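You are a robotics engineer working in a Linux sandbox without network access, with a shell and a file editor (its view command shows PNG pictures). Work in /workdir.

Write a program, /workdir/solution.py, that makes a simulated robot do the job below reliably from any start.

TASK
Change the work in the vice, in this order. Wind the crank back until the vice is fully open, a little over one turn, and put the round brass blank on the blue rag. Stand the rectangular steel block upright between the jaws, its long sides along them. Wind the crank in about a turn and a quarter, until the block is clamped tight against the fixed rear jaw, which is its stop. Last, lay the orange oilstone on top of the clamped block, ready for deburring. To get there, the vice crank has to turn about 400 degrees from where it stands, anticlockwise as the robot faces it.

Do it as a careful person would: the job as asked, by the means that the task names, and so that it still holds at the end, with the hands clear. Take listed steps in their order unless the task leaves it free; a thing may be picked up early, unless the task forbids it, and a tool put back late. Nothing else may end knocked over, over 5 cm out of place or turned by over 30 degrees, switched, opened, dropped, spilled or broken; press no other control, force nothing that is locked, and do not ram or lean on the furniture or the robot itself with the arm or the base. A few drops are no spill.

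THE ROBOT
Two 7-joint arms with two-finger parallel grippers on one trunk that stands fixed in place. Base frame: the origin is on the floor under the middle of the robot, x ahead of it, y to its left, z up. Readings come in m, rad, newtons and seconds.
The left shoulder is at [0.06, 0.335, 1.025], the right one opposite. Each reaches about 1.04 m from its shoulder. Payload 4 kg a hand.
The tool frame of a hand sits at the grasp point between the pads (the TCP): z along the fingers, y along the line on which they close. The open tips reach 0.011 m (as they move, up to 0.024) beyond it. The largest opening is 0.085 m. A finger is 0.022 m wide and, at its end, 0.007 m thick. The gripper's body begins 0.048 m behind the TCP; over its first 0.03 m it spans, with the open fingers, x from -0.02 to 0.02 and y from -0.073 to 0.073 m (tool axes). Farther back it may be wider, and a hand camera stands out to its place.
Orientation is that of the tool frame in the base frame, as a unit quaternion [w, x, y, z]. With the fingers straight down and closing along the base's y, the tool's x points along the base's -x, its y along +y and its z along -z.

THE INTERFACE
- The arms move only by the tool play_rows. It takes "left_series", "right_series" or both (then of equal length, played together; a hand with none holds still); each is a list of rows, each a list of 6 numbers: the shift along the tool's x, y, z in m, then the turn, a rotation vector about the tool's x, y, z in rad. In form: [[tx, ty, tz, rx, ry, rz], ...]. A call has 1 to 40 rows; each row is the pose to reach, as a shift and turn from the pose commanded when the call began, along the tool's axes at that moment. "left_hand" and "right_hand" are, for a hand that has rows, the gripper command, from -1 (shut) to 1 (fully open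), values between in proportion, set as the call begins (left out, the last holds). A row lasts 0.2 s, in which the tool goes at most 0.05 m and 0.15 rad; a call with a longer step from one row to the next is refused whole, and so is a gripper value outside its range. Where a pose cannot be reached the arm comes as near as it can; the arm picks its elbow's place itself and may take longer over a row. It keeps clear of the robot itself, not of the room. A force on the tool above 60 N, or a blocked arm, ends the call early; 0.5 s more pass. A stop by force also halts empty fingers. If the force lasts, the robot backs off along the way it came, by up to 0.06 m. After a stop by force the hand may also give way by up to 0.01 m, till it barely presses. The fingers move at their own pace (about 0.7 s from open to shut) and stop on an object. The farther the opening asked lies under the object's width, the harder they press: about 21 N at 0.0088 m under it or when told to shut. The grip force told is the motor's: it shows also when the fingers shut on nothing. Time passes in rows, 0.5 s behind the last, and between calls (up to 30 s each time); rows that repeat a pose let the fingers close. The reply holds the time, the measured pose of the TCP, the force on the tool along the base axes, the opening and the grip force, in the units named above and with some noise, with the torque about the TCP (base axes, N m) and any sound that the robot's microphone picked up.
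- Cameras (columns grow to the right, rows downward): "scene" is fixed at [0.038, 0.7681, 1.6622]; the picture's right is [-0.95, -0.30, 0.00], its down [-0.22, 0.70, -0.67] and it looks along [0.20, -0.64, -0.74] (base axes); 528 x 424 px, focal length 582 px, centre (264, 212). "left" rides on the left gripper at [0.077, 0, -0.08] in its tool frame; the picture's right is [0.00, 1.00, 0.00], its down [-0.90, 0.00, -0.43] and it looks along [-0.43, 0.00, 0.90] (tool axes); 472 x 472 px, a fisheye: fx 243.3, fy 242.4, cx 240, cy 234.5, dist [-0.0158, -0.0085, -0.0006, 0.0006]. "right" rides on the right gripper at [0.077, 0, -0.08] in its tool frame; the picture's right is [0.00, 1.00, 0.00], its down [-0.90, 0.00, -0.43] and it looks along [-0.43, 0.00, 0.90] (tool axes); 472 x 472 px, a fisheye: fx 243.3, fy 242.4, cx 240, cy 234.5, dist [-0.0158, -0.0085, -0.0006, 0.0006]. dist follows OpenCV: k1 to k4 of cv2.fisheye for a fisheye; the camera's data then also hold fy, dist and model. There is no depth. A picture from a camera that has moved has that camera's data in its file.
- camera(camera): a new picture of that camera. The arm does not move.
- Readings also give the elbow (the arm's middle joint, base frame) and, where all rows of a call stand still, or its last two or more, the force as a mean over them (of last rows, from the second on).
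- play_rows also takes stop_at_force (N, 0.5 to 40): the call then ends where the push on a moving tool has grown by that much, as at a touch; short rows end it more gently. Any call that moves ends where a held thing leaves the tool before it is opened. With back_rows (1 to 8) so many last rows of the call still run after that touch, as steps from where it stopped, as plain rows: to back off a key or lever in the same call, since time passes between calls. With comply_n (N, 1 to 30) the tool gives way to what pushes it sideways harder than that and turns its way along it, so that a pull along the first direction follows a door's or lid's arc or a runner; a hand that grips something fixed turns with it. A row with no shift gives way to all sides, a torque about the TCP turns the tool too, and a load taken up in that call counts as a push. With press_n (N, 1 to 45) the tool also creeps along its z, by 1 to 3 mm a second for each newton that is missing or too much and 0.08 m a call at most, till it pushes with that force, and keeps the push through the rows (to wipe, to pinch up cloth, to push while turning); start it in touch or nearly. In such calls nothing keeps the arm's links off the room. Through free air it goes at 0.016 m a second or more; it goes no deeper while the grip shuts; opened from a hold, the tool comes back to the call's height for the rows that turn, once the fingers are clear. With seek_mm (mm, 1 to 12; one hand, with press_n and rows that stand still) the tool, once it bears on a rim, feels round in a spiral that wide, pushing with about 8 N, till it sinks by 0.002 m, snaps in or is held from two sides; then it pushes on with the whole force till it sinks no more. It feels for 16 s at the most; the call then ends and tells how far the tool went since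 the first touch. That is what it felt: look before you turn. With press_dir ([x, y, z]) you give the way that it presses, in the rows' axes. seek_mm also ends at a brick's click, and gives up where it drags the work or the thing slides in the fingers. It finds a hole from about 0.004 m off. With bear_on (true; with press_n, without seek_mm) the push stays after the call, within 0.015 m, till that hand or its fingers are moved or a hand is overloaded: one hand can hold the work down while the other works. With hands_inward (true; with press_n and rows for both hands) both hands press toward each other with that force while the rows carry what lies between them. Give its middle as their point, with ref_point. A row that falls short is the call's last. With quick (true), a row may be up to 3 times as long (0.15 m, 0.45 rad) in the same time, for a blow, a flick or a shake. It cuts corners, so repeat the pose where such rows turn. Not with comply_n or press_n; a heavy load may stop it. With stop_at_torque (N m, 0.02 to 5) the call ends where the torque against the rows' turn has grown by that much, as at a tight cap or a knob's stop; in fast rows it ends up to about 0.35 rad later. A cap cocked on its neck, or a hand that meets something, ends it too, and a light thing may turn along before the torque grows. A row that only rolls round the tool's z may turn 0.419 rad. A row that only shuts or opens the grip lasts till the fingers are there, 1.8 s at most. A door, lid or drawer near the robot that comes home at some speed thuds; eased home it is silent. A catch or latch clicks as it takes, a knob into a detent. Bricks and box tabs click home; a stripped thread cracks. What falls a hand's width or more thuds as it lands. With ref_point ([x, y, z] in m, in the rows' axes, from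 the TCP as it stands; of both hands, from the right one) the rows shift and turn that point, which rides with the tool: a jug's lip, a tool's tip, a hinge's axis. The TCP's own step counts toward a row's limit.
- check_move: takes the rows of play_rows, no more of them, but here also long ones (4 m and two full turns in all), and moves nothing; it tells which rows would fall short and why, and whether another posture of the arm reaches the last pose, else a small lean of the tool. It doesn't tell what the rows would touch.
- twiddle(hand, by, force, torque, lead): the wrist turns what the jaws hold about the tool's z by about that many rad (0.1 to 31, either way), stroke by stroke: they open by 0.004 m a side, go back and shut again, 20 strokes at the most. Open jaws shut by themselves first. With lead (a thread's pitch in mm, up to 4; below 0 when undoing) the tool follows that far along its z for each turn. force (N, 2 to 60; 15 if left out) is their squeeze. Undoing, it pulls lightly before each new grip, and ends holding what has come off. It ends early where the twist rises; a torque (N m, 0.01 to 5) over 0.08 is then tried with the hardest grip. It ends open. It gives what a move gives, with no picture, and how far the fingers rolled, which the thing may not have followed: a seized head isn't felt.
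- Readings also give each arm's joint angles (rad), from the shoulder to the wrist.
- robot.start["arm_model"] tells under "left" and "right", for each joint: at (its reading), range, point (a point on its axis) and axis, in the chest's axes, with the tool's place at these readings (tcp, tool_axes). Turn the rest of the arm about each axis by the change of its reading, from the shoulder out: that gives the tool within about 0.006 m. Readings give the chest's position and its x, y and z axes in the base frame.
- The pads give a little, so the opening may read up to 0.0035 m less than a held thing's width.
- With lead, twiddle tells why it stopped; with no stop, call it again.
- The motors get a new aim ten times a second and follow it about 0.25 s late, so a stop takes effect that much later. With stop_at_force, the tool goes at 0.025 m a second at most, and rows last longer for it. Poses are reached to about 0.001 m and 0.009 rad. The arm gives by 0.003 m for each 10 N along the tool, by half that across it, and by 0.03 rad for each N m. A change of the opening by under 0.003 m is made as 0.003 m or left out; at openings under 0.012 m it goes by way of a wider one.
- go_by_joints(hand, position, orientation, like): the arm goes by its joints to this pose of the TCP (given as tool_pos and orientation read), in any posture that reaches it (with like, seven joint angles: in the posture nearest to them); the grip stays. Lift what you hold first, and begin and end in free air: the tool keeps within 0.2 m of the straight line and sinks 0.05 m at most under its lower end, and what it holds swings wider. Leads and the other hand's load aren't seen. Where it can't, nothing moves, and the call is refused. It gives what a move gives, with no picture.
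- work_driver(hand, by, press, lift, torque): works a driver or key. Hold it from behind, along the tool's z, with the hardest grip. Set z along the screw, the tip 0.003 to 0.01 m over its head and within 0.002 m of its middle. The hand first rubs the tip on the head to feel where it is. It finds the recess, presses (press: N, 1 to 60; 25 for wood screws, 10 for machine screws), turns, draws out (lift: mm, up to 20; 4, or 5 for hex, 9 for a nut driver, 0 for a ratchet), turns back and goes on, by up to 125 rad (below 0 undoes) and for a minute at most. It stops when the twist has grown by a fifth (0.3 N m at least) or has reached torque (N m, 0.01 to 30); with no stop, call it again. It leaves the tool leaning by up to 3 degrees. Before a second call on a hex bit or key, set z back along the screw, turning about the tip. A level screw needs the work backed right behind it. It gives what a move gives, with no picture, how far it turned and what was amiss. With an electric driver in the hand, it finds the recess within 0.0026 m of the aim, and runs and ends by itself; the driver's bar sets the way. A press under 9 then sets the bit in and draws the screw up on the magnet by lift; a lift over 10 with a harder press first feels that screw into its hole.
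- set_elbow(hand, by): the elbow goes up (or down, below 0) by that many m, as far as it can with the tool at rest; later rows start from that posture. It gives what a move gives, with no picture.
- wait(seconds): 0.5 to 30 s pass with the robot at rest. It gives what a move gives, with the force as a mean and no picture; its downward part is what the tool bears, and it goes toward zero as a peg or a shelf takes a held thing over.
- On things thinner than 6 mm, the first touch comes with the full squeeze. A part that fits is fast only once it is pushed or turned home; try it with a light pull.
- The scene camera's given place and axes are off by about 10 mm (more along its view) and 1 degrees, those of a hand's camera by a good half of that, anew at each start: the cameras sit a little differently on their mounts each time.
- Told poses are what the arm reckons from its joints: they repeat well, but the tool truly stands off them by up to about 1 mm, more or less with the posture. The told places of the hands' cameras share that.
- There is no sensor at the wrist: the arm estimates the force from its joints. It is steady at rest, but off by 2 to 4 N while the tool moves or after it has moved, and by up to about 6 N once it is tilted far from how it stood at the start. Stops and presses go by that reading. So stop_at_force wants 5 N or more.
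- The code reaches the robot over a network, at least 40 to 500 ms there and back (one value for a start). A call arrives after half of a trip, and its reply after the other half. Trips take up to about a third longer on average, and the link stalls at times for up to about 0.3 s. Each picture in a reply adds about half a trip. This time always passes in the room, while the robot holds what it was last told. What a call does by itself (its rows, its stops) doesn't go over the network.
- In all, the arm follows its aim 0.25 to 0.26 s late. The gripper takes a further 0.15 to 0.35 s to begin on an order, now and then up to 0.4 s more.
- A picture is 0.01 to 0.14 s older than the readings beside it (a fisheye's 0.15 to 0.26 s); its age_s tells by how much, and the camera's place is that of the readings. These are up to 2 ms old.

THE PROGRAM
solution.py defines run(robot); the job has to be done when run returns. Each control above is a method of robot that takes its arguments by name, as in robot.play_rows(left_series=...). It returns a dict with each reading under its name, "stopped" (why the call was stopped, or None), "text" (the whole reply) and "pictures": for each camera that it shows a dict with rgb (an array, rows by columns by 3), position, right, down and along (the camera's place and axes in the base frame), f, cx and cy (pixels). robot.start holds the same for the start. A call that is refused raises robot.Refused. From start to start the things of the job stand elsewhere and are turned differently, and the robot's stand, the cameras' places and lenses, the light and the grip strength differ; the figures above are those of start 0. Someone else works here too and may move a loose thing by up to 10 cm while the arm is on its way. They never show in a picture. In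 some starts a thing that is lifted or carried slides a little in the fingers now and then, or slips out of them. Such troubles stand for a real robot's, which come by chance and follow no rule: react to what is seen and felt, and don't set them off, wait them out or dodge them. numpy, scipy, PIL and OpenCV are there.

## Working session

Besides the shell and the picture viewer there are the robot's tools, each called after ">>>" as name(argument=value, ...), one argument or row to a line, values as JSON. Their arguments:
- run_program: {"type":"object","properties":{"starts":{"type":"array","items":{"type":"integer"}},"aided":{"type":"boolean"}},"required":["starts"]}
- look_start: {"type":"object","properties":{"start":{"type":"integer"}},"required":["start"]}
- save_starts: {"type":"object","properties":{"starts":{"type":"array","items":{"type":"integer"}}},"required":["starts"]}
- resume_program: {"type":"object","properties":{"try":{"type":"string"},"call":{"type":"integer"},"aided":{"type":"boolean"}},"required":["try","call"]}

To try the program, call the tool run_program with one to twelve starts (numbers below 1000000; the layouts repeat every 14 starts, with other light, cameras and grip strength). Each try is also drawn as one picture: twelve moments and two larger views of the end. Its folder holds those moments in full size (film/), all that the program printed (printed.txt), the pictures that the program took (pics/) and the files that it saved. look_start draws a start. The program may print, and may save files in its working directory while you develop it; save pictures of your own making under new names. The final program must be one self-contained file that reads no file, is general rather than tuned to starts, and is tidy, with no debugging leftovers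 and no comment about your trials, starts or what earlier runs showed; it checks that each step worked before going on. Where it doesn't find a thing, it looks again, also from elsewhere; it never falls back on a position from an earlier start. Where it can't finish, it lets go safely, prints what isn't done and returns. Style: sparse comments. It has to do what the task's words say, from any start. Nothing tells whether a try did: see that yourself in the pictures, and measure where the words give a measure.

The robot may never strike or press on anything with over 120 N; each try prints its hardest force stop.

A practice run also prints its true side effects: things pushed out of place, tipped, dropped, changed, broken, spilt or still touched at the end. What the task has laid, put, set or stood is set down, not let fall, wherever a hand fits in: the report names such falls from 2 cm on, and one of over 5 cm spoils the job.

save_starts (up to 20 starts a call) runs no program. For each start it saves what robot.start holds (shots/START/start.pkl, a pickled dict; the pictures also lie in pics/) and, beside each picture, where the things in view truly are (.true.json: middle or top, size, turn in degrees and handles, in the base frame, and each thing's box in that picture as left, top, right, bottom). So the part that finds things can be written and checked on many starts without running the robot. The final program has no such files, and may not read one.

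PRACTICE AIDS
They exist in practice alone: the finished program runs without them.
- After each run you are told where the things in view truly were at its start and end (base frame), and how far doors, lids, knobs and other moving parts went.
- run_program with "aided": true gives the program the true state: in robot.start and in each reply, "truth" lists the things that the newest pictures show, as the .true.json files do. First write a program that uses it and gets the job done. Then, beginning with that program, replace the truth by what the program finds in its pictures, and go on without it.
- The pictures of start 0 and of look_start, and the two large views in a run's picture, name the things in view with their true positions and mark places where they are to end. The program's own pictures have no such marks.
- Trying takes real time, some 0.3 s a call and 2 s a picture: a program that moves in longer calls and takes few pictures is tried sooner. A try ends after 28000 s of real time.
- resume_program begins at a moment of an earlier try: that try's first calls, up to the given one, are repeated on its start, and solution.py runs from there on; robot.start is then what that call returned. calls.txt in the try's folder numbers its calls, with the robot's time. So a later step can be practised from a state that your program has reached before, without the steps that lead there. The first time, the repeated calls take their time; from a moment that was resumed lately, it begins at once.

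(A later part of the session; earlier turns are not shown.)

View /workdir/dev/all_scene.png

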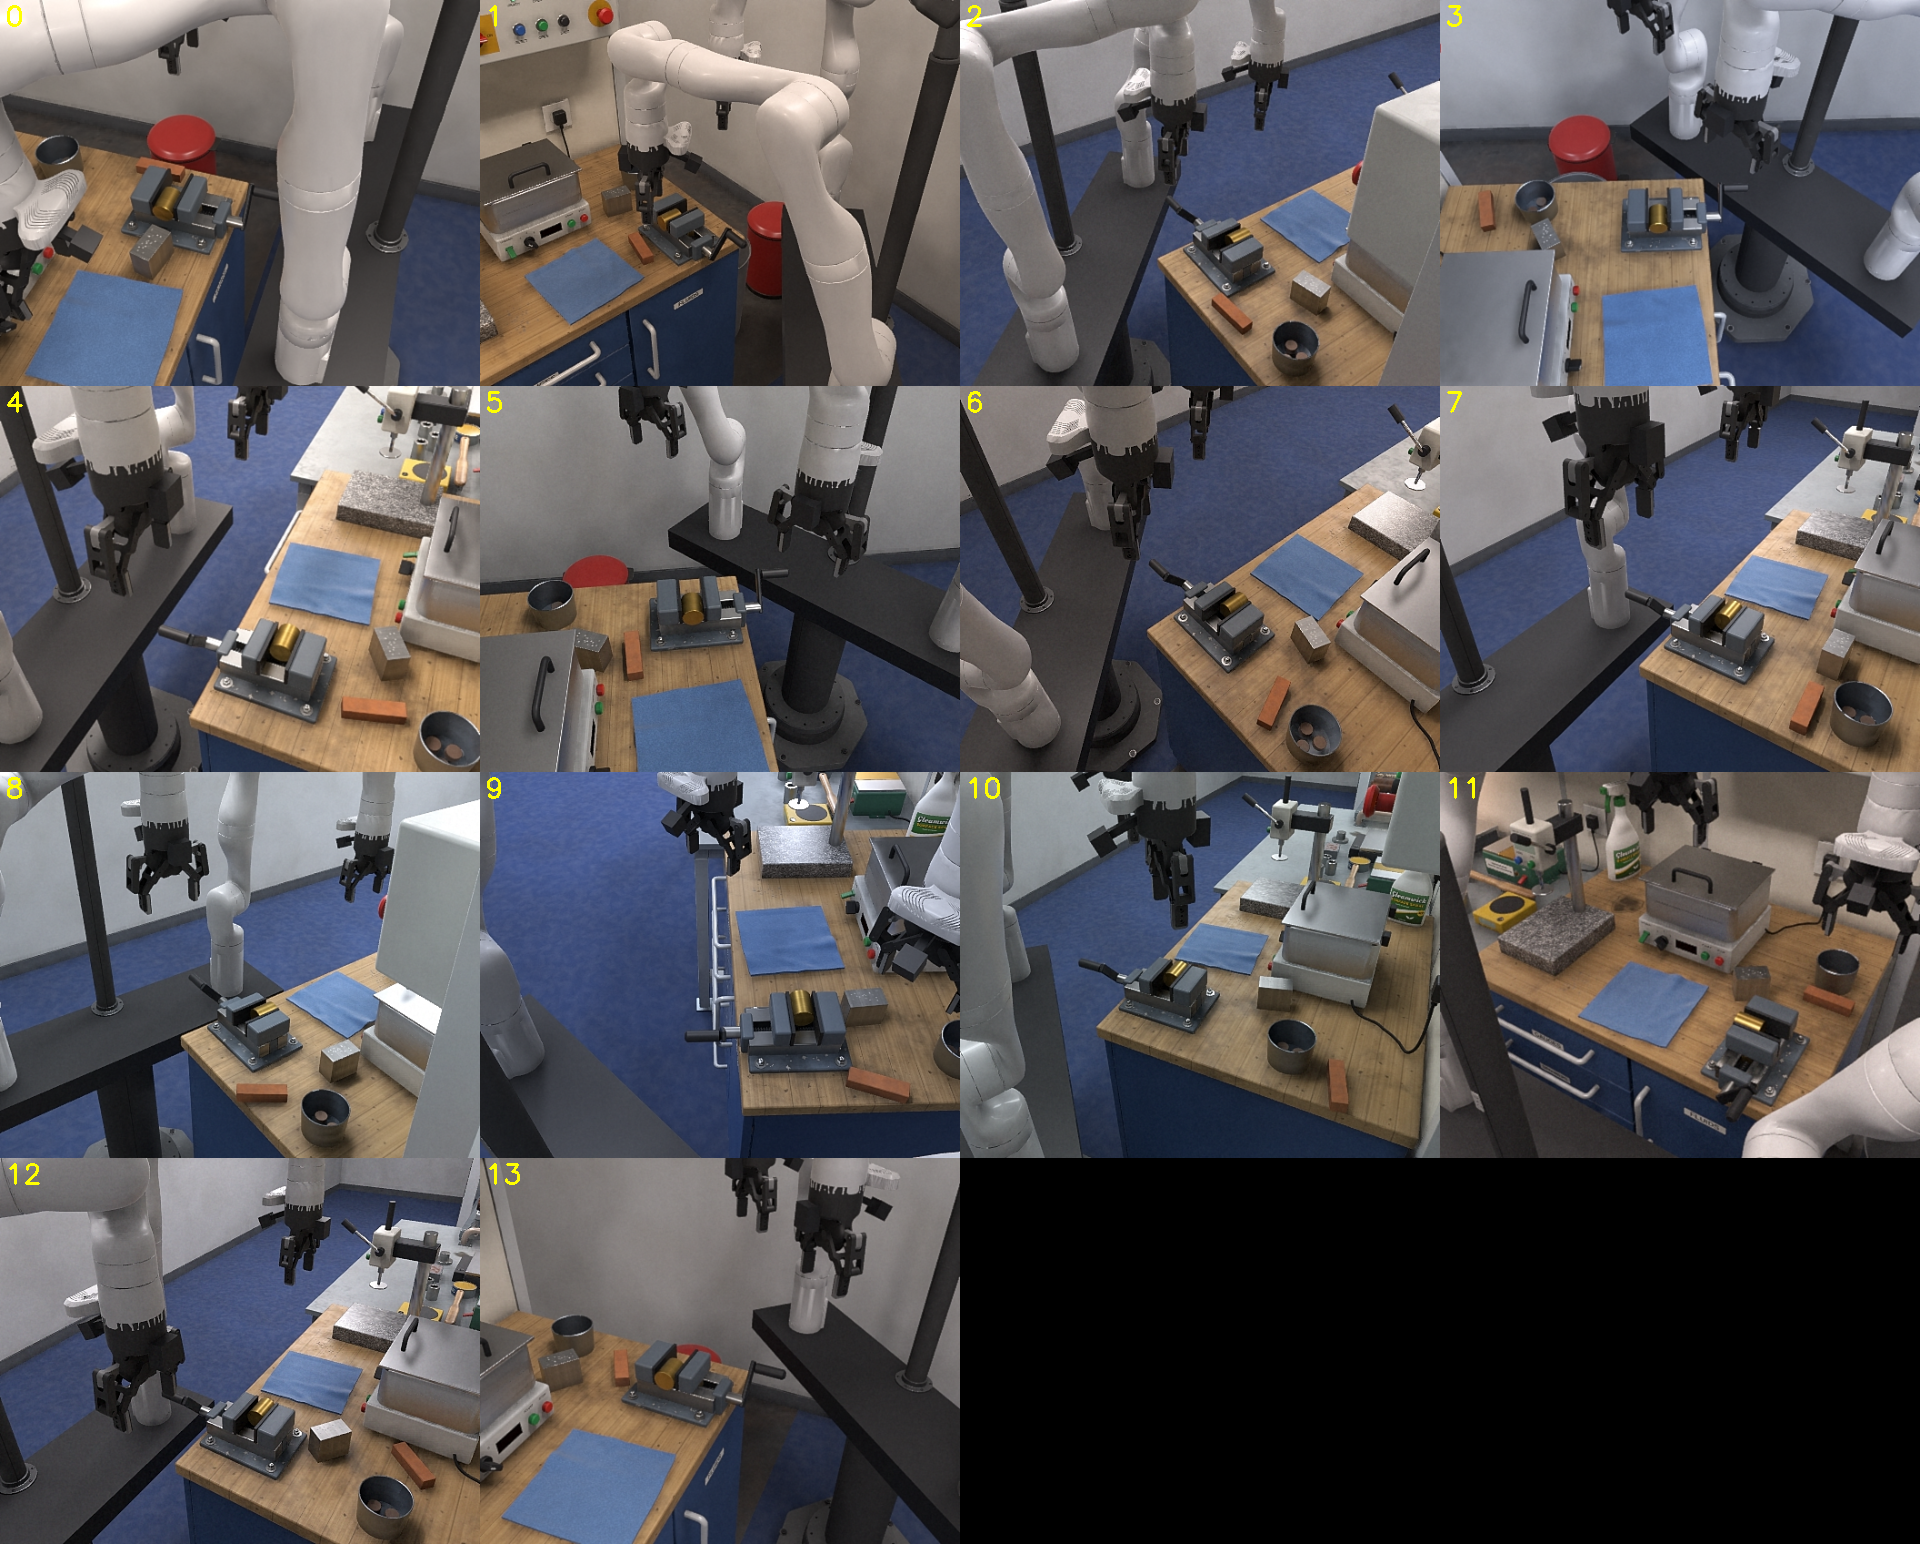

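>>> run_program(
  starts=[14,15,17,18,19,20,22,23,24,25,26,27],
  aided=true,
)

```text
start 14: the program ran to its end; ended at 459 s after 232 calls; force stops 0; side effects: none; picture: runs/011_start14/film.png
truly, at the start (base frame, m): vice crank middle [0.242, 0.154, 0.907], turned to 399.6 degrees (shut 0.0, open 3312.0); short brass blank middle [0.355, 0.193, 0.925], turned 180.0 degrees; blue rag middle [0.366, 0.43, 0.863], its own corners [[0.259, 0.521, 0.863], [0.279, 0.323, 0.866], [0.475, 0.341, 0.864], [0.458, 0.536, 0.863]], 100% lying open; milled steel block middle [0.352, 0.28, 0.89], turned 79.0 degrees; vice jaws top [0.352, 0.17, 0.905], turned -90.0 degrees; oilstone middle [0.429, 0.069, 0.872], turned 0.0 degrees; vice jaw middle [0.317, 0.17, 0.922], slid to 0.0056 (shut -0.002, open 0.046); gauge lever middle [0.36, 0.676, 1.157], turned to 0.0 degrees (shut 0.0, open 70.0); cleaner lid middle [0.634, 0.44, 1.031], turned to -0.0 degrees (shut 0.0, open 104.0); cleaner start button middle [0.522, 0.378, 0.902], slid to -0.0 (shut 0.0, open 0.004); cleaner stop button middle [0.522, 0.343, 0.902], slid to -0.0 (shut 0.0, open 0.004); cleaner timer middle [0.515, 0.488, 0.9], turned to -45.0 degrees (shut -45.0, open 45.0); gauge on button middle [0.381, 0.712, 1.093], slid to -0.0 (shut 0.0, open 0.004); cleaner power switch middle [0.517, 0.536, 0.898], turned to -22.0 degrees (shut -22.0, open 22.0); gauge probe middle [0.415, 0.73, 1.055], slid to 0.0 (shut 0.0, open 0.105); gauge zero button middle [0.381, 0.748, 1.093], slid to -0.0 (shut 0.0, open 0.004)
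truly, at the end (base frame, m): vice crank middle [0.242, 0.145, 0.885], turned to 456.8 degrees (shut 0.0, open 3312.0); short brass blank middle [0.369, 0.432, 0.882], turned -121.0 degrees; blue rag middle [0.366, 0.43, 0.863], its own corners [[0.259, 0.521, 0.863], [0.279, 0.323, 0.866], [0.475, 0.341, 0.864], [0.458, 0.536, 0.863]], 100% lying open; milled steel block middle [0.355, 0.171, 0.935], turned 90.0 degrees; vice jaws top [0.352, 0.17, 0.905], turned -90.0 degrees; oilstone middle [0.355, 0.17, 0.977], turned -90.0 degrees; gauge lever middle [0.36, 0.676, 1.157], turned to 0.0 degrees (shut 0.0, open 70.0); gauge probe middle [0.415, 0.73, 1.055], slid to 0.0 (shut 0.0, open 0.105)
truly, parts that move: vice crank turns from 0 (shut) to 3312 (open) degrees: 399.6 at the start, 0.3 to 457 on the way, 456.8 at the end; vice jaw slides from -2 (shut) to 46 (open) mm: 5.6 at the start, 0 to 6.3 on the way, 6.3 at the end; gauge lever turns from 0 (shut) to 70 (open) degrees: 0 at the start, 0 to 0 on the way, 0 at the end; cleaner lid turns from 0 (shut) to 104 (open) degrees: -0 at the start, -0 to -0 on the way, -0 at the end; cleaner start button slides from 0 (shut) to 4 (open) mm: -0 at the start, -0 to -0 on the way, -0 at the end; cleaner stop button slides from 0 (shut) to 4 (open) mm: -0 at the start, -0 to -0 on the way, -0 at the end; cleaner timer turns from -45 (shut) to 45 (open) degrees: -45 at the start, -45 to -45 on the way, -45 at the end; gauge on button slides from 0 (shut) to 4 (open) mm: -0 at the start, -0 to -0 on the way, -0 at the end

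start 15: the program ran to its end; ended at 465 s after 215 calls; force stops 0; side effects: none; picture: runs/011_start15/film.png
truly, at the start (base frame, m): vice crank middle [0.351, -0.062, 0.907], turned to 399.6 degrees (shut 0.0, open 3312.0); short brass blank middle [0.458, -0.114, 0.925], turned 135.0 degrees; blue rag middle [0.634, 0.045, 0.863], its own corners [[0.622, 0.185, 0.863], [0.497, 0.031, 0.866], [0.647, -0.095, 0.864], [0.774, 0.055, 0.863]], 100% lying open; milled steel block middle [0.623, -0.223, 0.89], turned 34.0 degrees; vice jaws top [0.44, -0.129, 0.905], turned -135.0 degrees; oilstone middle [0.525, -0.061, 0.872], turned 124.0 degrees; vice jaw middle [0.415, -0.104, 0.922], slid to 0.0056 (shut -0.002, open 0.046)
truly, at the end (base frame, m): vice crank middle [0.345, -0.069, 0.885], turned to 457.7 degrees (shut 0.0, open 3312.0); short brass blank middle [0.638, 0.043, 0.882], turned 166.0 degrees; blue rag middle [0.634, 0.045, 0.863], its own corners [[0.622, 0.185, 0.863], [0.497, 0.031, 0.866], [0.647, -0.095, 0.864], [0.774, 0.055, 0.863]], 100% lying open; milled steel block middle [0.442, -0.131, 0.935], turned 45.0 degrees; vice jaws top [0.44, -0.129, 0.905], turned -135.0 degrees; oilstone middle [0.442, -0.131, 0.977], turned 45.0 degrees
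truly, parts that move: vice crank turns from 0 (shut) to 3312 (open) degrees: 399.6 at the start, 0.7 to 457.8 on the way, 457.7 at the end; vice jaw slides from -2 (shut) to 46 (open) mm: 5.6 at the start, 0 to 6.4 on the way, 6.4 at the end; cleaner stop button slides from 0 (shut) to 4 (open) mm: -0 at the start, -0 to -0 on the way, -0 at the end; cleaner start button slides from 0 (shut) to 4 (open) mm: -0 at the start, -0 to -0 on the way, -0 at the end; cleaner timer turns from -45 (shut) to 45 (open) degrees: -45 at the start, -45 to -45 on the way, -45 at the end; cleaner lid turns from 0 (shut) to 104 (open) degrees: -0 at the start, -0 to -0 on the way, -0 at the end; cleaner power switch turns from -22 (shut) to 22 (open) degrees: -22 at the start, -22 to -22 on the way, -22 at the end; gauge lever turns from 0 (shut) to 70 (open) degrees: 0 at the start, 0 to 0 on the way, 0 at the end

start 17: the program ran to its end; ended at 494 s after 214 calls; force stops 0; side effects: none; picture: runs/011_start17/film.png
truly, at the start (base frame, m): vice crank middle [0.316, -0.027, 0.907], turned to 399.6 degrees (shut 0.0, open 3312.0); short brass blank middle [0.423, -0.079, 0.925], turned 135.0 degrees; blue rag middle [0.598, 0.081, 0.863], its own corners [[0.587, 0.221, 0.863], [0.461, 0.066, 0.866], [0.612, -0.059, 0.864], [0.738, 0.091, 0.863]], 100% lying open; milled steel block middle [0.611, -0.229, 0.89], turned -106.0 degrees; vice jaws top [0.404, -0.093, 0.905], turned -135.0 degrees; oilstone middle [0.654, -0.408, 0.872], turned 60.0 degrees; vice jaw middle [0.38, -0.069, 0.922], slid to 0.0056 (shut -0.002, open 0.046); emergency stop middle [0.616, -0.354, 1.335], slid to 0.0 (shut 0.0, open 0.008); scrap tin middle [0.566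, -0.325, 0.89], turned -135.0 degrees; cleaner stop button middle [0.647, -0.091, 0.902], slid to -0.0 (shut 0.0, open 0.004); open button middle [0.736, -0.255, 1.335], slid to -0.0 (shut 0.0, open 0.004); gauge lever middle [0.768, 0.259, 1.157], turned to 0.0 degrees (shut 0.0, open 70.0); cleaner start button middle [0.671, -0.066, 0.902], slid to -0.0 (shut 0.0, open 0.004)
truly, at the end (base frame, m): vice crank middle [0.309, -0.033, 0.884], turned to 458.1 degrees (shut 0.0, open 3312.0); short brass blank middle [0.601, 0.078, 0.882], turned 136.0 degrees; blue rag middle [0.598, 0.081, 0.863], its own corners [[0.587, 0.221, 0.863], [0.461, 0.066, 0.866], [0.612, -0.059, 0.864], [0.738, 0.091, 0.863]], 100% lying open; milled steel block middle [0.407, -0.095, 0.935], turned 45.0 degrees; vice jaws top [0.404, -0.093, 0.905], turned -135.0 degrees
truly, parts that move: vice crank turns from 0 (shut) to 3312 (open) degrees: 399.6 at the start, 0.4 to 458.1 on the way, 458.1 at the end; vice jaw slides from -2 (shut) to 46 (open) mm: 5.6 at the start, 0 to 6.4 on the way, 6.4 at the end; emergency stop slides from 0 (shut) to 8 (open) mm: 0 at the start, 0 to 0 on the way, 0 at the end; cleaner stop button slides from 0 (shut) to 4 (open) mm: -0 at the start, -0 to -0 on the way, -0 at the end; open button slides from 0 (shut) to 4 (open) mm: -0 at the start, -0 to -0 on the way, -0 at the end; gauge lever turns from 0 (shut) to 70 (open) degrees: 0 at the start, 0 to 0 on the way, 0 at the end; cleaner start button slides from 0 (shut) to 4 (open) mm: -0 at the start, -0 to -0 on the way, -0 at the end; cleaner timer turns from -45 (shut) to 45 (open) degrees: -45 at the start, -45 to -45 on the way, -45 at the end

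start 18: the program ran to its end; ended at 492 s after 232 calls; force stops 0; side effects: none; picture: runs/011_start18/film.png
truly, at the start (base frame, m): vice crank middle [0.392, -0.146, 0.907], turned to 399.6 degrees (shut 0.0, open 3312.0); short brass blank middle [0.505, -0.107, 0.925], turned 180.0 degrees; blue rag middle [0.516, 0.13, 0.863], its own corners [[0.409, 0.221, 0.863], [0.429, 0.023, 0.866], [0.625, 0.04, 0.864], [0.608, 0.236, 0.863]], 100% lying open; milled steel block middle [0.67, -0.035, 0.89], turned -60.0 degrees; vice jaws top [0.502, -0.13, 0.905], turned -90.0 degrees; oilstone middle [0.669, -0.145, 0.872], turned 15.0 degrees; gauge lever middle [0.511, 0.376, 1.157], turned to 0.0 degrees (shut 0.0, open 70.0); vice jaw middle [0.467, -0.13, 0.922], slid to 0.0056 (shut -0.002, open 0.046); cleaner start button middle [0.672, 0.078, 0.902], slid to -0.0 (shut 0.0, open 0.004); cleaner stop button middle [0.672, 0.043, 0.902], slid to -0.0 (shut 0.0, open 0.004); cleaner timer middle [0.665, 0.188, 0.9], turned to -45.0 degrees (shut -45.0, open 45.0); gauge on button middle [0.532, 0.412, 1.093], slid to -0.0 (shut 0.0, open 0.004); cleaner power switch middle [0.667, 0.236, 0.898], turned to -22.0 degrees (shut -22.0, open 22.0); cleaner lid middle [0.784, 0.14, 1.031], turned to -0.0 degrees (shut 0.0, open 104.0); gauge probe middle [0.565, 0.43, 1.055], slid to 0.0 (shut 0.0, open 0.105); gauge zero button middle [0.532, 0.448, 1.093], slid to -0.0 (shut 0.0, open 0.004)
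truly, at the end (base frame, m): vice crank middle [0.392, -0.155, 0.886], turned to 455.6 degrees (shut 0.0, open 3312.0); short brass blank middle [0.518, 0.13, 0.882], turned -150.0 degrees; blue rag middle [0.516, 0.13, 0.863], its own corners [[0.409, 0.221, 0.863], [0.429, 0.023, 0.866], [0.625, 0.04, 0.864], [0.608, 0.236, 0.863]], 100% lying open; milled steel block middle [0.505, -0.13, 0.935], turned -90.0 degrees; oilstone middle [0.506, -0.13, 0.977], turned 90.0 degrees; gauge lever middle [0.511, 0.376, 1.157], turned to 0.0 degrees (shut 0.0, open 70.0); gauge on button middle [0.532, 0.412, 1.093], slid to -0.0 (shut 0.0, open 0.004); gauge probe middle [0.565, 0.43, 1.055], slid to 0.0 (shut 0.0, open 0.105); height gauge middle [0.59, 0.43, 1.047], turned -90.0 degrees
truly, parts that move: vice crank turns from 0 (shut) to 3312 (open) degrees: 399.6 at the start, 0.7 to 455.6 on the way, 455.6 at the end; gauge lever turns from 0 (shut) to 70 (open) degrees: 0 at the start, 0 to 0 on the way, 0 at the end; vice jaw slides from -2 (shut) to 46 (open) mm: 5.6 at the start, 0 to 6.3 on the way, 6.3 at the end; cleaner start button slides from 0 (shut) to 4 (open) mm: -0 at the start, -0 to -0 on the way, -0 at the end; cleaner stop button slides from 0 (shut) to 4 (open) mm: -0 at the start, -0 to -0 on the way, -0 at the end; cleaner timer turns from -45 (shut) to 45 (open) degrees: -45 at the start, -45 to -45 on the way, -45 at the end; gauge on button slides from 0 (shut) to 4 (open) mm: -0 at the start, -0 to -0 on the way, -0 at the end; cleaner power switch turns from -22 (shut) to 22 (open) degrees: -22 at the start, -22 to -22 on the way, -22 at the end

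start 19: the program ran to its end; ended at 425 s after 213 calls; force stops 0; side effects: none; picture: runs/011_start19/film.png
truly, at the start (base frame, m): vice crank middle [0.386, -0.027, 0.907], turned to 399.6 degrees (shut 0.0, open 3312.0); short brass blank middle [0.494, -0.079, 0.925], turned 135.0 degrees; blue rag middle [0.669, 0.081, 0.863], its own corners [[0.657, 0.221, 0.863], [0.532, 0.066, 0.866], [0.682, -0.059, 0.864], [0.809, 0.091, 0.863]], 100% lying open; milled steel block middle [0.668, -0.182, 0.89], turned 112.0 degrees; vice jaws top [0.475, -0.093, 0.905], turned -135.0 degrees; oilstone middle [0.616, -0.121, 0.872], turned -130.0 degrees; vice jaw middle [0.451, -0.069, 0.922], slid to 0.0056 (shut -0.002, open 0.046); scrap tin middle [0.636, -0.325, 0.89], turned -135.0 degrees; steel offcut middle [0.624, -0.338, 0.868], turned -135.0 degrees; steel offcut middle [0.654, -0.33, 0.869], turned -135.0 degrees
truly, at the end (base frame, m): vice crank middle [0.38, -0.034, 0.886], turned to 454.4 degrees (shut 0.0, open 3312.0); short brass blank middle [0.67, 0.079, 0.882], turned 166.0 degrees; blue rag middle [0.669, 0.081, 0.863], its own corners [[0.657, 0.221, 0.863], [0.532, 0.066, 0.866], [0.683, -0.059, 0.864], [0.809, 0.091, 0.863]], 100% lying open; milled steel block middle [0.478, -0.095, 0.935], turned 45.0 degrees; vice jaws top [0.475, -0.093, 0.905], turned -135.0 degrees; oilstone middle [0.479, -0.095, 0.977], turned -135.0 degrees
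truly, parts that move: vice crank turns from 0 (shut) to 3312 (open) degrees: 399.6 at the start, 0.6 to 454.5 on the way, 454.4 at the end; vice jaw slides from -2 (shut) to 46 (open) mm: 5.6 at the start, 0 to 6.3 on the way, 6.3 at the end; cleaner stop button slides from 0 (shut) to 4 (open) mm: -0 at the start, -0 to -0 on the way, -0 at the end; cleaner start button slides from 0 (shut) to 4 (open) mm: -0 at the start, -0 to -0 on the way, -0 at the end; cleaner timer turns from -45 (shut) to 45 (open) degrees: -45 at the start, -45 to -45 on the way, -45 at the end; cleaner lid turns from 0 (shut) to 104 (open) degrees: -0 at the start, -0 to -0 on the way, -0 at the end; cleaner power switch turns from -22 (shut) to 22 (open) degrees: -22 at the start, -22 to -22 on the way, -22 at the end; gauge probe slides from 0 (shut) to 105 (open) mm: 0 at the start, 0 to 0 on the way, 0 at the end

start 20: the program ran to its end; ended at 426 s after 213 calls; force stops 0; side effects: none; picture: runs/011_start20/film.png
truly, at the start (base frame, m): vice crank middle [0.351, -0.063, 0.907], turned to 399.6 degrees (shut 0.0, open 3312.0); short brass blank middle [0.458, -0.114, 0.925], turned 135.0 degrees; blue rag middle [0.634, 0.045, 0.863], its own corners [[0.622, 0.185, 0.863], [0.497, 0.031, 0.866], [0.647, -0.095, 0.864], [0.774, 0.055, 0.863]], 100% lying open; milled steel block middle [0.617, -0.163, 0.89], turned -63.0 degrees; vice jaws top [0.44, -0.129, 0.905], turned -135.0 degrees; oilstone middle [0.541, -0.296, 0.872], turned -114.0 degrees; vice jaw middle [0.415, -0.104, 0.922], slid to 0.0056 (shut -0.002, open 0.046); scrap tin middle [0.601, -0.361, 0.89], turned -135.0 degrees; steel offcut middle [0.596, -0.343, 0.871], turned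 -135.0 degrees; gauge lever middle [0.804, 0.223, 1.157], turned to 0.0 degrees (shut 0.0, open 70.0); steel offcut middle [0.588, -0.373, 0.868], turned -135.0 degrees; steel offcut middle [0.618, -0.365, 0.869], turned -135.0 degrees; cleaner stop button middle [0.682, -0.126, 0.902], slid to -0.0 (shut 0.0, open 0.004); cleaner start button middle [0.707, -0.101, 0.902], slid to -0.0 (shut 0.0, open 0.004); open button middle [0.772, -0.291, 1.335], slid to -0.0 (shut 0.0, open 0.004); cleaner timer middle [0.78, -0.019, 0.9], turned to -45.0 degrees (shut -45.0, open 45.0)
truly, at the end (base frame, m): vice crank middle [0.345, -0.069, 0.885], turned to 457.1 degrees (shut 0.0, open 3312.0); short brass blank middle [0.638, 0.043, 0.882], turned 165.0 degrees; blue rag middle [0.634, 0.045, 0.863], its own corners [[0.622, 0.185, 0.863], [0.497, 0.031, 0.866], [0.647, -0.095, 0.864], [0.774, 0.055, 0.863]], 100% lying open; milled steel block middle [0.442, -0.131, 0.935], turned -135.0 degrees; vice jaws top [0.44, -0.129, 0.905], turned -135.0 degrees; oilstone middle [0.442, -0.131, 0.977], turned -135.0 degrees
truly, parts that move: vice crank turns from 0 (shut) to 3312 (open) degrees: 399.6 at the start, 0.5 to 459 on the way, 457.1 at the end; vice jaw slides from -2 (shut) to 46 (open) mm: 5.6 at the start, 0 to 6.4 on the way, 6.3 at the end; gauge lever turns from 0 (shut) to 70 (open) degrees: 0 at the start, 0 to 0 on the way, 0 at the end; cleaner stop button slides from 0 (shut) to 4 (open) mm: -0 at the start, -0 to -0 on the way, -0 at the end; cleaner start button slides from 0 (shut) to 4 (open) mm: -0 at the start, -0 to -0 on the way, -0 at the end; open button slides from 0 (shut) to 4 (open) mm: -0 at the start, -0 to -0 on the way, -0 at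 the end; cleaner timer turns from -45 (shut) to 45 (open) degrees: -45 at the start, -45 to -45 on the way, -45 at the end; cleaner power switch turns from -22 (shut) to 22 (open) degrees: -22 at the start, -22 to -22 on the way, -22 at the end

start 22: the program ran to its end; ended at 525 s after 241 calls; force stops 0; side effects: none; picture: runs/011_start22/film.png
truly, at the start (base frame, m): vice crank middle [0.292, 0.154, 0.907], turned to 399.6 degrees (shut 0.0, open 3312.0); short brass blank middle [0.405, 0.193, 0.925], turned 180.0 degrees; blue rag middle [0.416, 0.43, 0.863], its own corners [[0.309, 0.521, 0.863], [0.329, 0.323, 0.866], [0.525, 0.34, 0.864], [0.508, 0.536, 0.863]], 100% lying open; milled steel block middle [0.586, 0.251, 0.89], turned -96.0 degrees; vice jaws top [0.402, 0.17, 0.905], turned -90.0 degrees; oilstone middle [0.551, 0.076, 0.872], turned 54.0 degrees; vice jaw middle [0.367, 0.17, 0.922], slid to 0.0056 (shut -0.002, open 0.046); gauge lever middle [0.411, 0.676, 1.157], turned to 0.0 degrees (shut 0.0, open 70.0); steel offcut middle [0.664, 0.129, 0.871], turned -90.0 degrees; scrap tin middle [0.68, 0.12, 0.89], turned -90.0 degrees; gauge on button middle [0.432, 0.712, 1.093], slid to -0.0 (shut 0.0, open 0.004); steel offcut middle [0.68, 0.102, 0.868], turned -90.0 degrees; steel offcut middle [0.696, 0.129, 0.869], turned -90.0 degrees; cleaner stop button middle [0.572, 0.343, 0.902], slid to -0.0 (shut 0.0, open 0.004); gauge zero button middle [0.432, 0.748, 1.093], slid to -0.0 (shut 0.0, open 0.004); gauge probe middle [0.465, 0.73, 1.055], slid to 0.0 (shut 0.0, open 0.105)
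truly, at the end (base frame, m): vice crank middle [0.292, 0.145, 0.884], turned to 459.3 degrees (shut 0.0, open 3312.0); short brass blank middle [0.42, 0.43, 0.882], turned -148.0 degrees; blue rag middle [0.416, 0.43, 0.863], its own corners [[0.309, 0.521, 0.863], [0.329, 0.323, 0.866], [0.525, 0.34, 0.864], [0.508, 0.536, 0.863]], 100% lying open; milled steel block middle [0.405, 0.17, 0.935], turned -90.0 degrees; vice jaws top [0.402, 0.17, 0.905], turned -90.0 degrees; oilstone middle [0.405, 0.17, 0.977], turned 90.0 degrees
truly, parts that move: vice crank turns from 0 (shut) to 3312 (open) degrees: 399.6 at the start, 0.6 to 459.4 on the way, 459.3 at the end; vice jaw slides from -2 (shut) to 46 (open) mm: 5.6 at the start, 0 to 6.4 on the way, 6.4 at the end; gauge lever turns from 0 (shut) to 70 (open) degrees: 0 at the start, 0 to 0 on the way, 0 at the end; gauge on button slides from 0 (shut) to 4 (open) mm: -0 at the start, -0 to -0 on the way, -0 at the end; cleaner stop button slides from 0 (shut) to 4 (open) mm: -0 at the start, -0 to -0 on the way, -0 at the end; gauge zero button slides from 0 (shut) to 4 (open) mm: -0 at the start, -0 to -0 on the way, -0 at the end; gauge probe slides from 0 (shut) to 105 (open) mm: 0 at the start, 0 to 0 on the way, 0 at the end; cleaner start button slides from 0 (shut) to 4 (open) mm: -0 at the start, -0 to -0 on the way, -0 at the end

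start 23: the program ran to its end; ended at 438 s after 208 calls; force stops 0; side effects: none; picture: runs/011_start23/film.png
truly, at the start (base frame, m): vice crank middle [0.316, -0.027, 0.907], turned to 399.6 degrees (shut 0.0, open 3312.0); short brass blank middle [0.423, -0.079, 0.925], turned 135.0 degrees; blue rag middle [0.598, 0.08, 0.863], its own corners [[0.587, 0.221, 0.863], [0.461, 0.066, 0.866], [0.612, -0.059, 0.864], [0.738, 0.091, 0.863]], 100% lying open; milled steel block middle [0.528, -0.148, 0.89], turned 140.0 degrees; vice jaws top [0.404, -0.093, 0.905], turned -135.0 degrees; oilstone middle [0.418, -0.251, 0.872], turned 115.0 degrees; vice jaw middle [0.38, -0.069, 0.922], slid to 0.0056 (shut -0.002, open 0.046); scrap tin middle [0.566, -0.325, 0.89], turned -135.0 degrees; steel offcut middle [0.561, -0.308, 0.871], turned -135.0 degrees; cleaner stop button middle [0.647, -0.091, 0.902], slid to -0.0 (shut 0.0, open 0.004); steel offcut middle [0.583, -0.33, 0.869], turned -135.0 degrees; gauge lever middle [0.768, 0.259, 1.157], turned to 0.0 degrees (shut 0.0, open 70.0); cleaner timer middle [0.745, 0.016, 0.9], turned to -45.0 degrees (shut -45.0, open 45.0); gauge on button middle [0.809, 0.269, 1.093], slid to -0.0 (shut 0.0, open 0.004); cleaner power switch middle [0.78, 0.049, 0.898], turned to -22.0 degrees (shut -22.0, open 22.0); cleaner lid middle [0.795, -0.102, 1.031], turned to -0.0 degrees (shut 0.0, open 104.0)
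truly, at the end (base frame, m): vice crank middle [0.309, -0.033, 0.885], turned to 457.8 degrees (shut 0.0, open 3312.0); short brass blank middle [0.602, 0.079, 0.882], turned 134.0 degrees; blue rag middle [0.598, 0.08, 0.863], its own corners [[0.587, 0.221, 0.863], [0.461, 0.066, 0.866], [0.612, -0.059, 0.864], [0.738, 0.091, 0.863]], 100% lying open; milled steel block middle [0.407, -0.095, 0.935], turned -135.0 degrees; vice jaws top [0.404, -0.093, 0.905], turned -135.0 degrees; oilstone middle [0.407, -0.095, 0.977], turned -135.0 degrees
truly, parts that move: vice crank turns from 0 (shut) to 3312 (open) degrees: 399.6 at the start, 0.8 to 457.9 on the way, 457.8 at the end; vice jaw slides from -2 (shut) to 46 (open) mm: 5.6 at the start, 0 to 6.4 on the way, 6.4 at the end; cleaner stop button slides from 0 (shut) to 4 (open) mm: -0 at the start, -0 to -0 on the way, -0 at the end; gauge lever turns from 0 (shut) to 70 (open) degrees: 0 at the start, 0 to 0 on the way, 0 at the end; cleaner timer turns from -45 (shut) to 45 (open) degrees: -45 at the start, -45 to -45 on the way, -45 at the end; gauge on button slides from 0 (shut) to 4 (open) mm: -0 at the start, -0 to -0 on the way, -0 at the end; cleaner power switch turns from -22 (shut) to 22 (open) degrees: -22 at the start, -22 to -22 on the way, -22 at the end; cleaner lid turns from 0 (shut) to 104 (open) degrees: -0 at the start, -0 to -0 on the way, -0 at the end

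start 24: the program ran to its end; ended at 442 s after 224 calls; force stops 0; side effects: none; picture: runs/011_start24/film.png
truly, at the start (base frame, m): vice crank middle [0.316, -0.027, 0.907], turned to 399.6 degrees (shut 0.0, open 3312.0); short brass blank middle [0.423, -0.079, 0.925], turned 135.0 degrees; blue rag middle [0.598, 0.08, 0.863], its own corners [[0.587, 0.221, 0.863], [0.461, 0.066, 0.866], [0.612, -0.059, 0.864], [0.738, 0.091, 0.863]], 100% lying open; milled steel block middle [0.614, -0.173, 0.89], turned 151.0 degrees; vice jaws top [0.404, -0.093, 0.905], turned -135.0 degrees; oilstone middle [0.608, -0.419, 0.872], turned 60.0 degrees; vice jaw middle [0.38, -0.069, 0.922], slid to 0.0056 (shut -0.002, open 0.046); emergency stop middle [0.616, -0.354, 1.335], slid to 0.0 (shut 0.0, open 0.008); scrap tin middle [0.566, -0.325, 0.89], turned -135.0 degrees; steel offcut middle [0.553, -0.338, 0.868], turned -135.0 degrees; gauge lever middle [0.768, 0.259, 1.157], turned to 0.0 degrees (shut 0.0, open 70.0); steel offcut middle [0.583, -0.33, 0.869], turned -135.0 degrees; cleaner stop button middle [0.647, -0.091, 0.902], slid to -0.0 (shut 0.0, open 0.004); shut button middle [0.698, -0.295, 1.335], slid to -0.0 (shut 0.0, open 0.004); cleaner start button middle [0.671, -0.066, 0.902], slid to -0.0 (shut 0.0, open 0.004); cleaner timer middle [0.745, 0.016, 0.9], turned to -45.0 degrees (shut -45.0, open 45.0)
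truly, at the end (base frame, m): vice crank middle [0.309, -0.034, 0.885], turned to 456.8 degrees (shut 0.0, open 3312.0); short brass blank middle [0.602, 0.078, 0.882], turned 135.0 degrees; blue rag middle [0.598, 0.08, 0.863], its own corners [[0.587, 0.221, 0.863], [0.461, 0.066, 0.866], [0.612, -0.059, 0.864], [0.738, 0.091, 0.863]], 100% lying open; milled steel block middle [0.407, -0.096, 0.935], turned -135.0 degrees; vice jaws top [0.404, -0.093, 0.905], turned -135.0 degrees; oilstone middle [0.407, -0.097, 0.977], turned -135.0 degrees
truly, parts that move: vice crank turns from 0 (shut) to 3312 (open) degrees: 399.6 at the start, 0.6 to 456.9 on the way, 456.8 at the end; vice jaw slides from -2 (shut) to 46 (open) mm: 5.6 at the start, 0 to 6.3 on the way, 6.3 at the end; emergency stop slides from 0 (shut) to 8 (open) mm: 0 at the start, 0 to 0 on the way, 0 at the end; gauge lever turns from 0 (shut) to 70 (open) degrees: 0 at the start, 0 to 0 on the way, 0 at the end; cleaner stop button slides from 0 (shut) to 4 (open) mm: -0 at the start, -0 to -0 on the way, -0 at the end; shut button slides from 0 (shut) to 4 (open) mm: -0 at the start, -0 to -0 on the way, -0 at the end; cleaner start button slides from 0 (shut) to 4 (open) mm: -0 at the start, -0 to -0 on the way, -0 at the end; cleaner timer turns from -45 (shut) to 45 (open) degrees: -45 at the start, -45 to -45 on the way, -45 at the end

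start 25: the program ran to its end; ended at 565 s after 270 calls; force stops 0; side effects: none; picture: runs/011_start25/film.png
truly, at the start (base frame, m): vice crank middle [0.242, -0.196, 0.907], turned to 399.6 degrees (shut 0.0, open 3312.0); short brass blank middle [0.355, -0.157, 0.925], turned 180.0 degrees; blue rag middle [0.366, 0.08, 0.863], its own corners [[0.259, 0.171, 0.863], [0.279, -0.027, 0.866], [0.475, -0.009, 0.864], [0.458, 0.186, 0.863]], 100% lying open; milled steel block middle [0.503, -0.092, 0.89], turned -54.0 degrees; vice jaws top [0.352, -0.18, 0.905], turned -90.0 degrees; oilstone middle [0.557, -0.243, 0.872], turned 89.0 degrees; cleaner stop button middle [0.522, -0.007, 0.902], slid to -0.0 (shut 0.0, open 0.004); vice jaw middle [0.317, -0.18, 0.922], slid to 0.0056 (shut -0.002, open 0.046); cleaner start button middle [0.522, 0.028, 0.902], slid to -0.0 (shut 0.0, open 0.004); cleaner lid middle [0.634, 0.09, 1.031], turned to -0.0 degrees (shut 0.0, open 104.0); cleaner timer middle [0.515, 0.138, 0.9], turned to -45.0 degrees (shut -45.0, open 45.0); cleaner power switch middle [0.517, 0.186, 0.898], turned to -22.0 degrees (shut -22.0, open 22.0); gauge lever middle [0.36, 0.326, 1.157], turned to 0.0 degrees (shut 0.0, open 70.0); ultrasonic cleaner middle [0.64, 0.09, 0.944], turned -90.0 degrees; gauge on button middle [0.381, 0.362, 1.093], slid to -0.0 (shut 0.0, open 0.004); scrap tin middle [0.63, -0.23, 0.89], turned -90.0 degrees
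truly, at the end (base frame, m): vice crank middle [0.242, -0.205, 0.886], turned to 454.6 degrees (shut 0.0, open 3312.0); short brass blank middle [0.369, 0.081, 0.882], turned -149.0 degrees; blue rag middle [0.366, 0.08, 0.863], its own corners [[0.259, 0.171, 0.863], [0.279, -0.027, 0.866], [0.475, -0.009, 0.864], [0.458, 0.186, 0.863]], 100% lying open; milled steel block middle [0.355, -0.181, 0.935], turned -90.0 degrees; oilstone middle [0.356, -0.18, 0.977], turned 90.0 degrees; gauge zero button middle [0.381, 0.398, 1.093], slid to -0.0 (shut 0.0, open 0.004); gauge lever middle [0.36, 0.326, 1.157], turned to 0.0 degrees (shut 0.0, open 70.0); gauge on button middle [0.381, 0.362, 1.093], slid to -0.0 (shut 0.0, open 0.004); gauge probe middle [0.415, 0.38, 1.055], slid to 0.0 (shut 0.0, open 0.105)
truly, parts that move: vice crank turns from 0 (shut) to 3312 (open) degrees: 399.6 at the start, -0 to 454.6 on the way, 454.6 at the end; cleaner stop button slides from 0 (shut) to 4 (open) mm: -0 at the start, -0 to -0 on the way, -0 at the end; vice jaw slides from -2 (shut) to 46 (open) mm: 5.6 at the start, -0 to 6.3 on the way, 6.3 at the end; cleaner start button slides from 0 (shut) to 4 (open) mm: -0 at the start, -0 to -0 on the way, -0 at the end; cleaner lid turns from 0 (shut) to 104 (open) degrees: -0 at the start, -0 to -0 on the way, -0 at the end; cleaner timer turns from -45 (shut) to 45 (open) degrees: -45 at the start, -45 to -45 on the way, -45 at the end; cleaner power switch turns from -22 (shut) to 22 (open) degrees: -22 at the start, -22 to -22 on the way, -22 at the end; gauge lever turns from 0 (shut) to 70 (open) degrees: 0 at the start, 0 to 0 on the way, 0 at the end

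start 26: the program ran to its end; ended at 497 s after 226 calls; force stops 0; side effects: none; picture: runs/011_start26/film.png
truly, at the start (base frame, m): vice crank middle [0.292, 0.254, 0.907], turned to 399.6 degrees (shut 0.0, open 3312.0); short brass blank middle [0.405, 0.293, 0.925], turned 180.0 degrees; blue rag middle [0.416, 0.53, 0.863], its own corners [[0.309, 0.621, 0.863], [0.329, 0.423, 0.866], [0.525, 0.44, 0.864], [0.508, 0.636, 0.863]], 100% lying open; milled steel block middle [0.542, 0.324, 0.89], turned -127.0 degrees; vice jaws top [0.402, 0.27, 0.905], turned -90.0 degrees; oilstone middle [0.697, 0.363, 0.872], turned -42.0 degrees; gauge lever middle [0.411, 0.776, 1.157], turned to 0.0 degrees (shut 0.0, open 70.0); cleaner start button middle [0.572, 0.478, 0.902], slid to -0.0 (shut 0.0, open 0.004); cleaner timer middle [0.565, 0.588, 0.9], turned to -45.0 degrees (shut -45.0, open 45.0); cleaner stop button middle [0.572, 0.443, 0.902], slid to -0.0 (shut 0.0, open 0.004); cleaner lid middle [0.684, 0.54, 1.031], turned to -0.0 degrees (shut 0.0, open 104.0); gauge on button middle [0.432, 0.812, 1.093], slid to -0.0 (shut 0.0, open 0.004); cleaner power switch middle [0.567, 0.636, 0.898], turned to -22.0 degrees (shut -22.0, open 22.0); vice jaw middle [0.367, 0.27, 0.922], slid to 0.0056 (shut -0.002, open 0.046); gauge probe middle [0.465, 0.83, 1.055], slid to 0.0 (shut 0.0, open 0.105); gauge zero button middle [0.432, 0.848, 1.093], slid to -0.0 (shut 0.0, open 0.004)
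truly, at the end (base frame, m): vice crank middle [0.292, 0.245, 0.885], turned to 456.3 degrees (shut 0.0, open 3312.0); short brass blank middle [0.42, 0.53, 0.882], turned -120.0 degrees; blue rag middle [0.416, 0.53, 0.863], its own corners [[0.309, 0.621, 0.863], [0.329, 0.423, 0.866], [0.525, 0.44, 0.864], [0.508, 0.636, 0.863]], 100% lying open; milled steel block middle [0.405, 0.27, 0.935], turned 90.0 degrees; vice jaws top [0.402, 0.27, 0.905], turned -90.0 degrees; oilstone middle [0.406, 0.271, 0.977], turned -90.0 degrees; gauge lever middle [0.411, 0.776, 1.157], turned to 0.0 degrees (shut 0.0, open 70.0)
truly, parts that move: vice crank turns from 0 (shut) to 3312 (open) degrees: 399.6 at the start, 0.2 to 456.4 on the way, 456.3 at the end; gauge lever turns from 0 (shut) to 70 (open) degrees: 0 at the start, 0 to 0 on the way, 0 at the end; cleaner start button slides from 0 (shut) to 4 (open) mm: -0 at the start, -0 to -0 on the way, -0 at the end; cleaner timer turns from -45 (shut) to 45 (open) degrees: -45 at the start, -45 to -45 on the way, -45 at the end; cleaner stop button slides from 0 (shut) to 4 (open) mm: -0 at the start, -0 to -0 on the way, -0 at the end; cleaner lid turns from 0 (shut) to 104 (open) degrees: -0 at the start, -0 to -0 on the way, -0 at the end; gauge on button slides from 0 (shut) to 4 (open) mm: -0 at the start, -0 to -0 on the way, -0 at the end; cleaner power switch turns from -22 (shut) to 22 (open) degrees: -22 at the start, -22 to -22 on the way, -22 at the end

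start 27: the program ran to its end; ended at 532 s after 239 calls; force stops 0; side effects: none; picture: runs/011_start27/film.png
truly, at the start (base frame, m): vice crank middle [0.457, 0.044, 0.907], turned to 399.6 degrees (shut 0.0, open 3312.0); short brass blank middle [0.564, -0.008, 0.925], turned 135.0 degrees; blue rag middle [0.74, 0.151, 0.863], its own corners [[0.728, 0.291, 0.863], [0.603, 0.137, 0.866], [0.753, 0.011, 0.864], [0.88, 0.161, 0.863]], 100% lying open; milled steel block middle [0.751, -0.139, 0.89], turned -171.0 degrees; vice jaws top [0.546, -0.023, 0.905], turned -135.0 degrees; oilstone middle [0.632, -0.132, 0.872], turned 79.0 degrees; vice jaw middle [0.521, 0.002, 0.922], slid to 0.0056 (shut -0.002, open 0.046)
truly, at the end (base frame, m): vice crank middle [0.451, 0.037, 0.885], turned to 456.6 degrees (shut 0.0, open 3312.0); short brass blank middle [0.744, 0.15, 0.882], turned 166.0 degrees; blue rag middle [0.74, 0.151, 0.863], its own corners [[0.728, 0.291, 0.863], [0.603, 0.137, 0.866], [0.753, 0.011, 0.864], [0.88, 0.161, 0.863]], 100% lying open; milled steel block middle [0.549, -0.024, 0.935], turned -135.0 degrees; vice jaws top [0.546, -0.023, 0.905], turned -135.0 degrees; oilstone middle [0.549, -0.024, 0.977], turned 45.0 degrees
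truly, parts that move: vice crank turns from 0 (shut) to 3312 (open) degrees: 399.6 at the start, 0.8 to 457.6 on the way, 456.6 at the end; vice jaw slides from -2 (shut) to 46 (open) mm: 5.6 at the start, 0 to 6.4 on the way, 6.3 at the end; cleaner stop button slides from 0 (shut) to 4 (open) mm: -0 at the start, -0 to -0 on the way, -0 at the end; cleaner start button slides from 0 (shut) to 4 (open) mm: -0 at the start, -0 to -0 on the way, -0 at the end; cleaner lid turns from 0 (shut) to 104 (open) degrees: -0 at the start, -0 to -0 on the way, -0 at the end; cleaner timer turns from -45 (shut) to 45 (open) degrees: -45 at the start, -45 to -45 on the way, -45 at the end; cleaner power switch turns from -22 (shut) to 22 (open) degrees: -22 at the start, -22 to -22 on the way, -22 at the end; emergency stop slides from 0 (shut) to 8 (open) mm: 0 at the start, 0 to 0 on the way, 0 at the end
```

```bash
cd /workdir && for r in runs/011_*; do echo "== $r $(ls $r/shot*.pkl | wc -l)"; grep -E "truth:|^> (pick|bring)|left the tool|^!|reach" $r/log.txt | cut -c1-190 | grep -vE "^> bring" | awk '/truth:/{print substr($0,10); next} {print}' | head -40 | grep -vE "NONE" | wc -l; done; grep -c "pick_and_place" runs/011_*/log.txt; grep -h "left the tool" runs/011_*/log.txt | cut -c1-220
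```

```text
== runs/011_start14 29
12
== runs/011_start15 29
12
== runs/011_start17 29
13
== runs/011_start18 29
12
== runs/011_start19 29
12
== runs/011_start20 29
12
== runs/011_start22 32
13
== runs/011_start23 29
11
== runs/011_start24 32
14
== runs/011_start25 33
14
== runs/011_start26 29
12
== runs/011_start27 32
15
runs/011_start14/log.txt:12
runs/011_start15/log.txt:12
runs/011_start17/log.txt:12
runs/011_start18/log.txt:12
runs/011_start19/log.txt:12
runs/011_start20/log.txt:12
runs/011_start22/log.txt:15
runs/011_start23/log.txt:12
runs/011_start24/log.txt:15
runs/011_start25/log.txt:16
runs/011_start26/log.txt:12
runs/011_start27/log.txt:15
213 470.5 play_rows {'right_series': 15} p [0.55, 0.0762, 0.9506] F [-1.2, -0.2, -0.6] gap 0.0 crank 459.4 stopped in row 5 (right hand): the held thing left the tool; the comma 
126 239.5 play_rows {'right_series': 16} p [0.526, -0.1401, 1.016] F [-2.1, -0.2, -0.5] gap 0.0012 crank 0.6 stopped in row 10 (right hand): the held thing left the tool; the comm 
```

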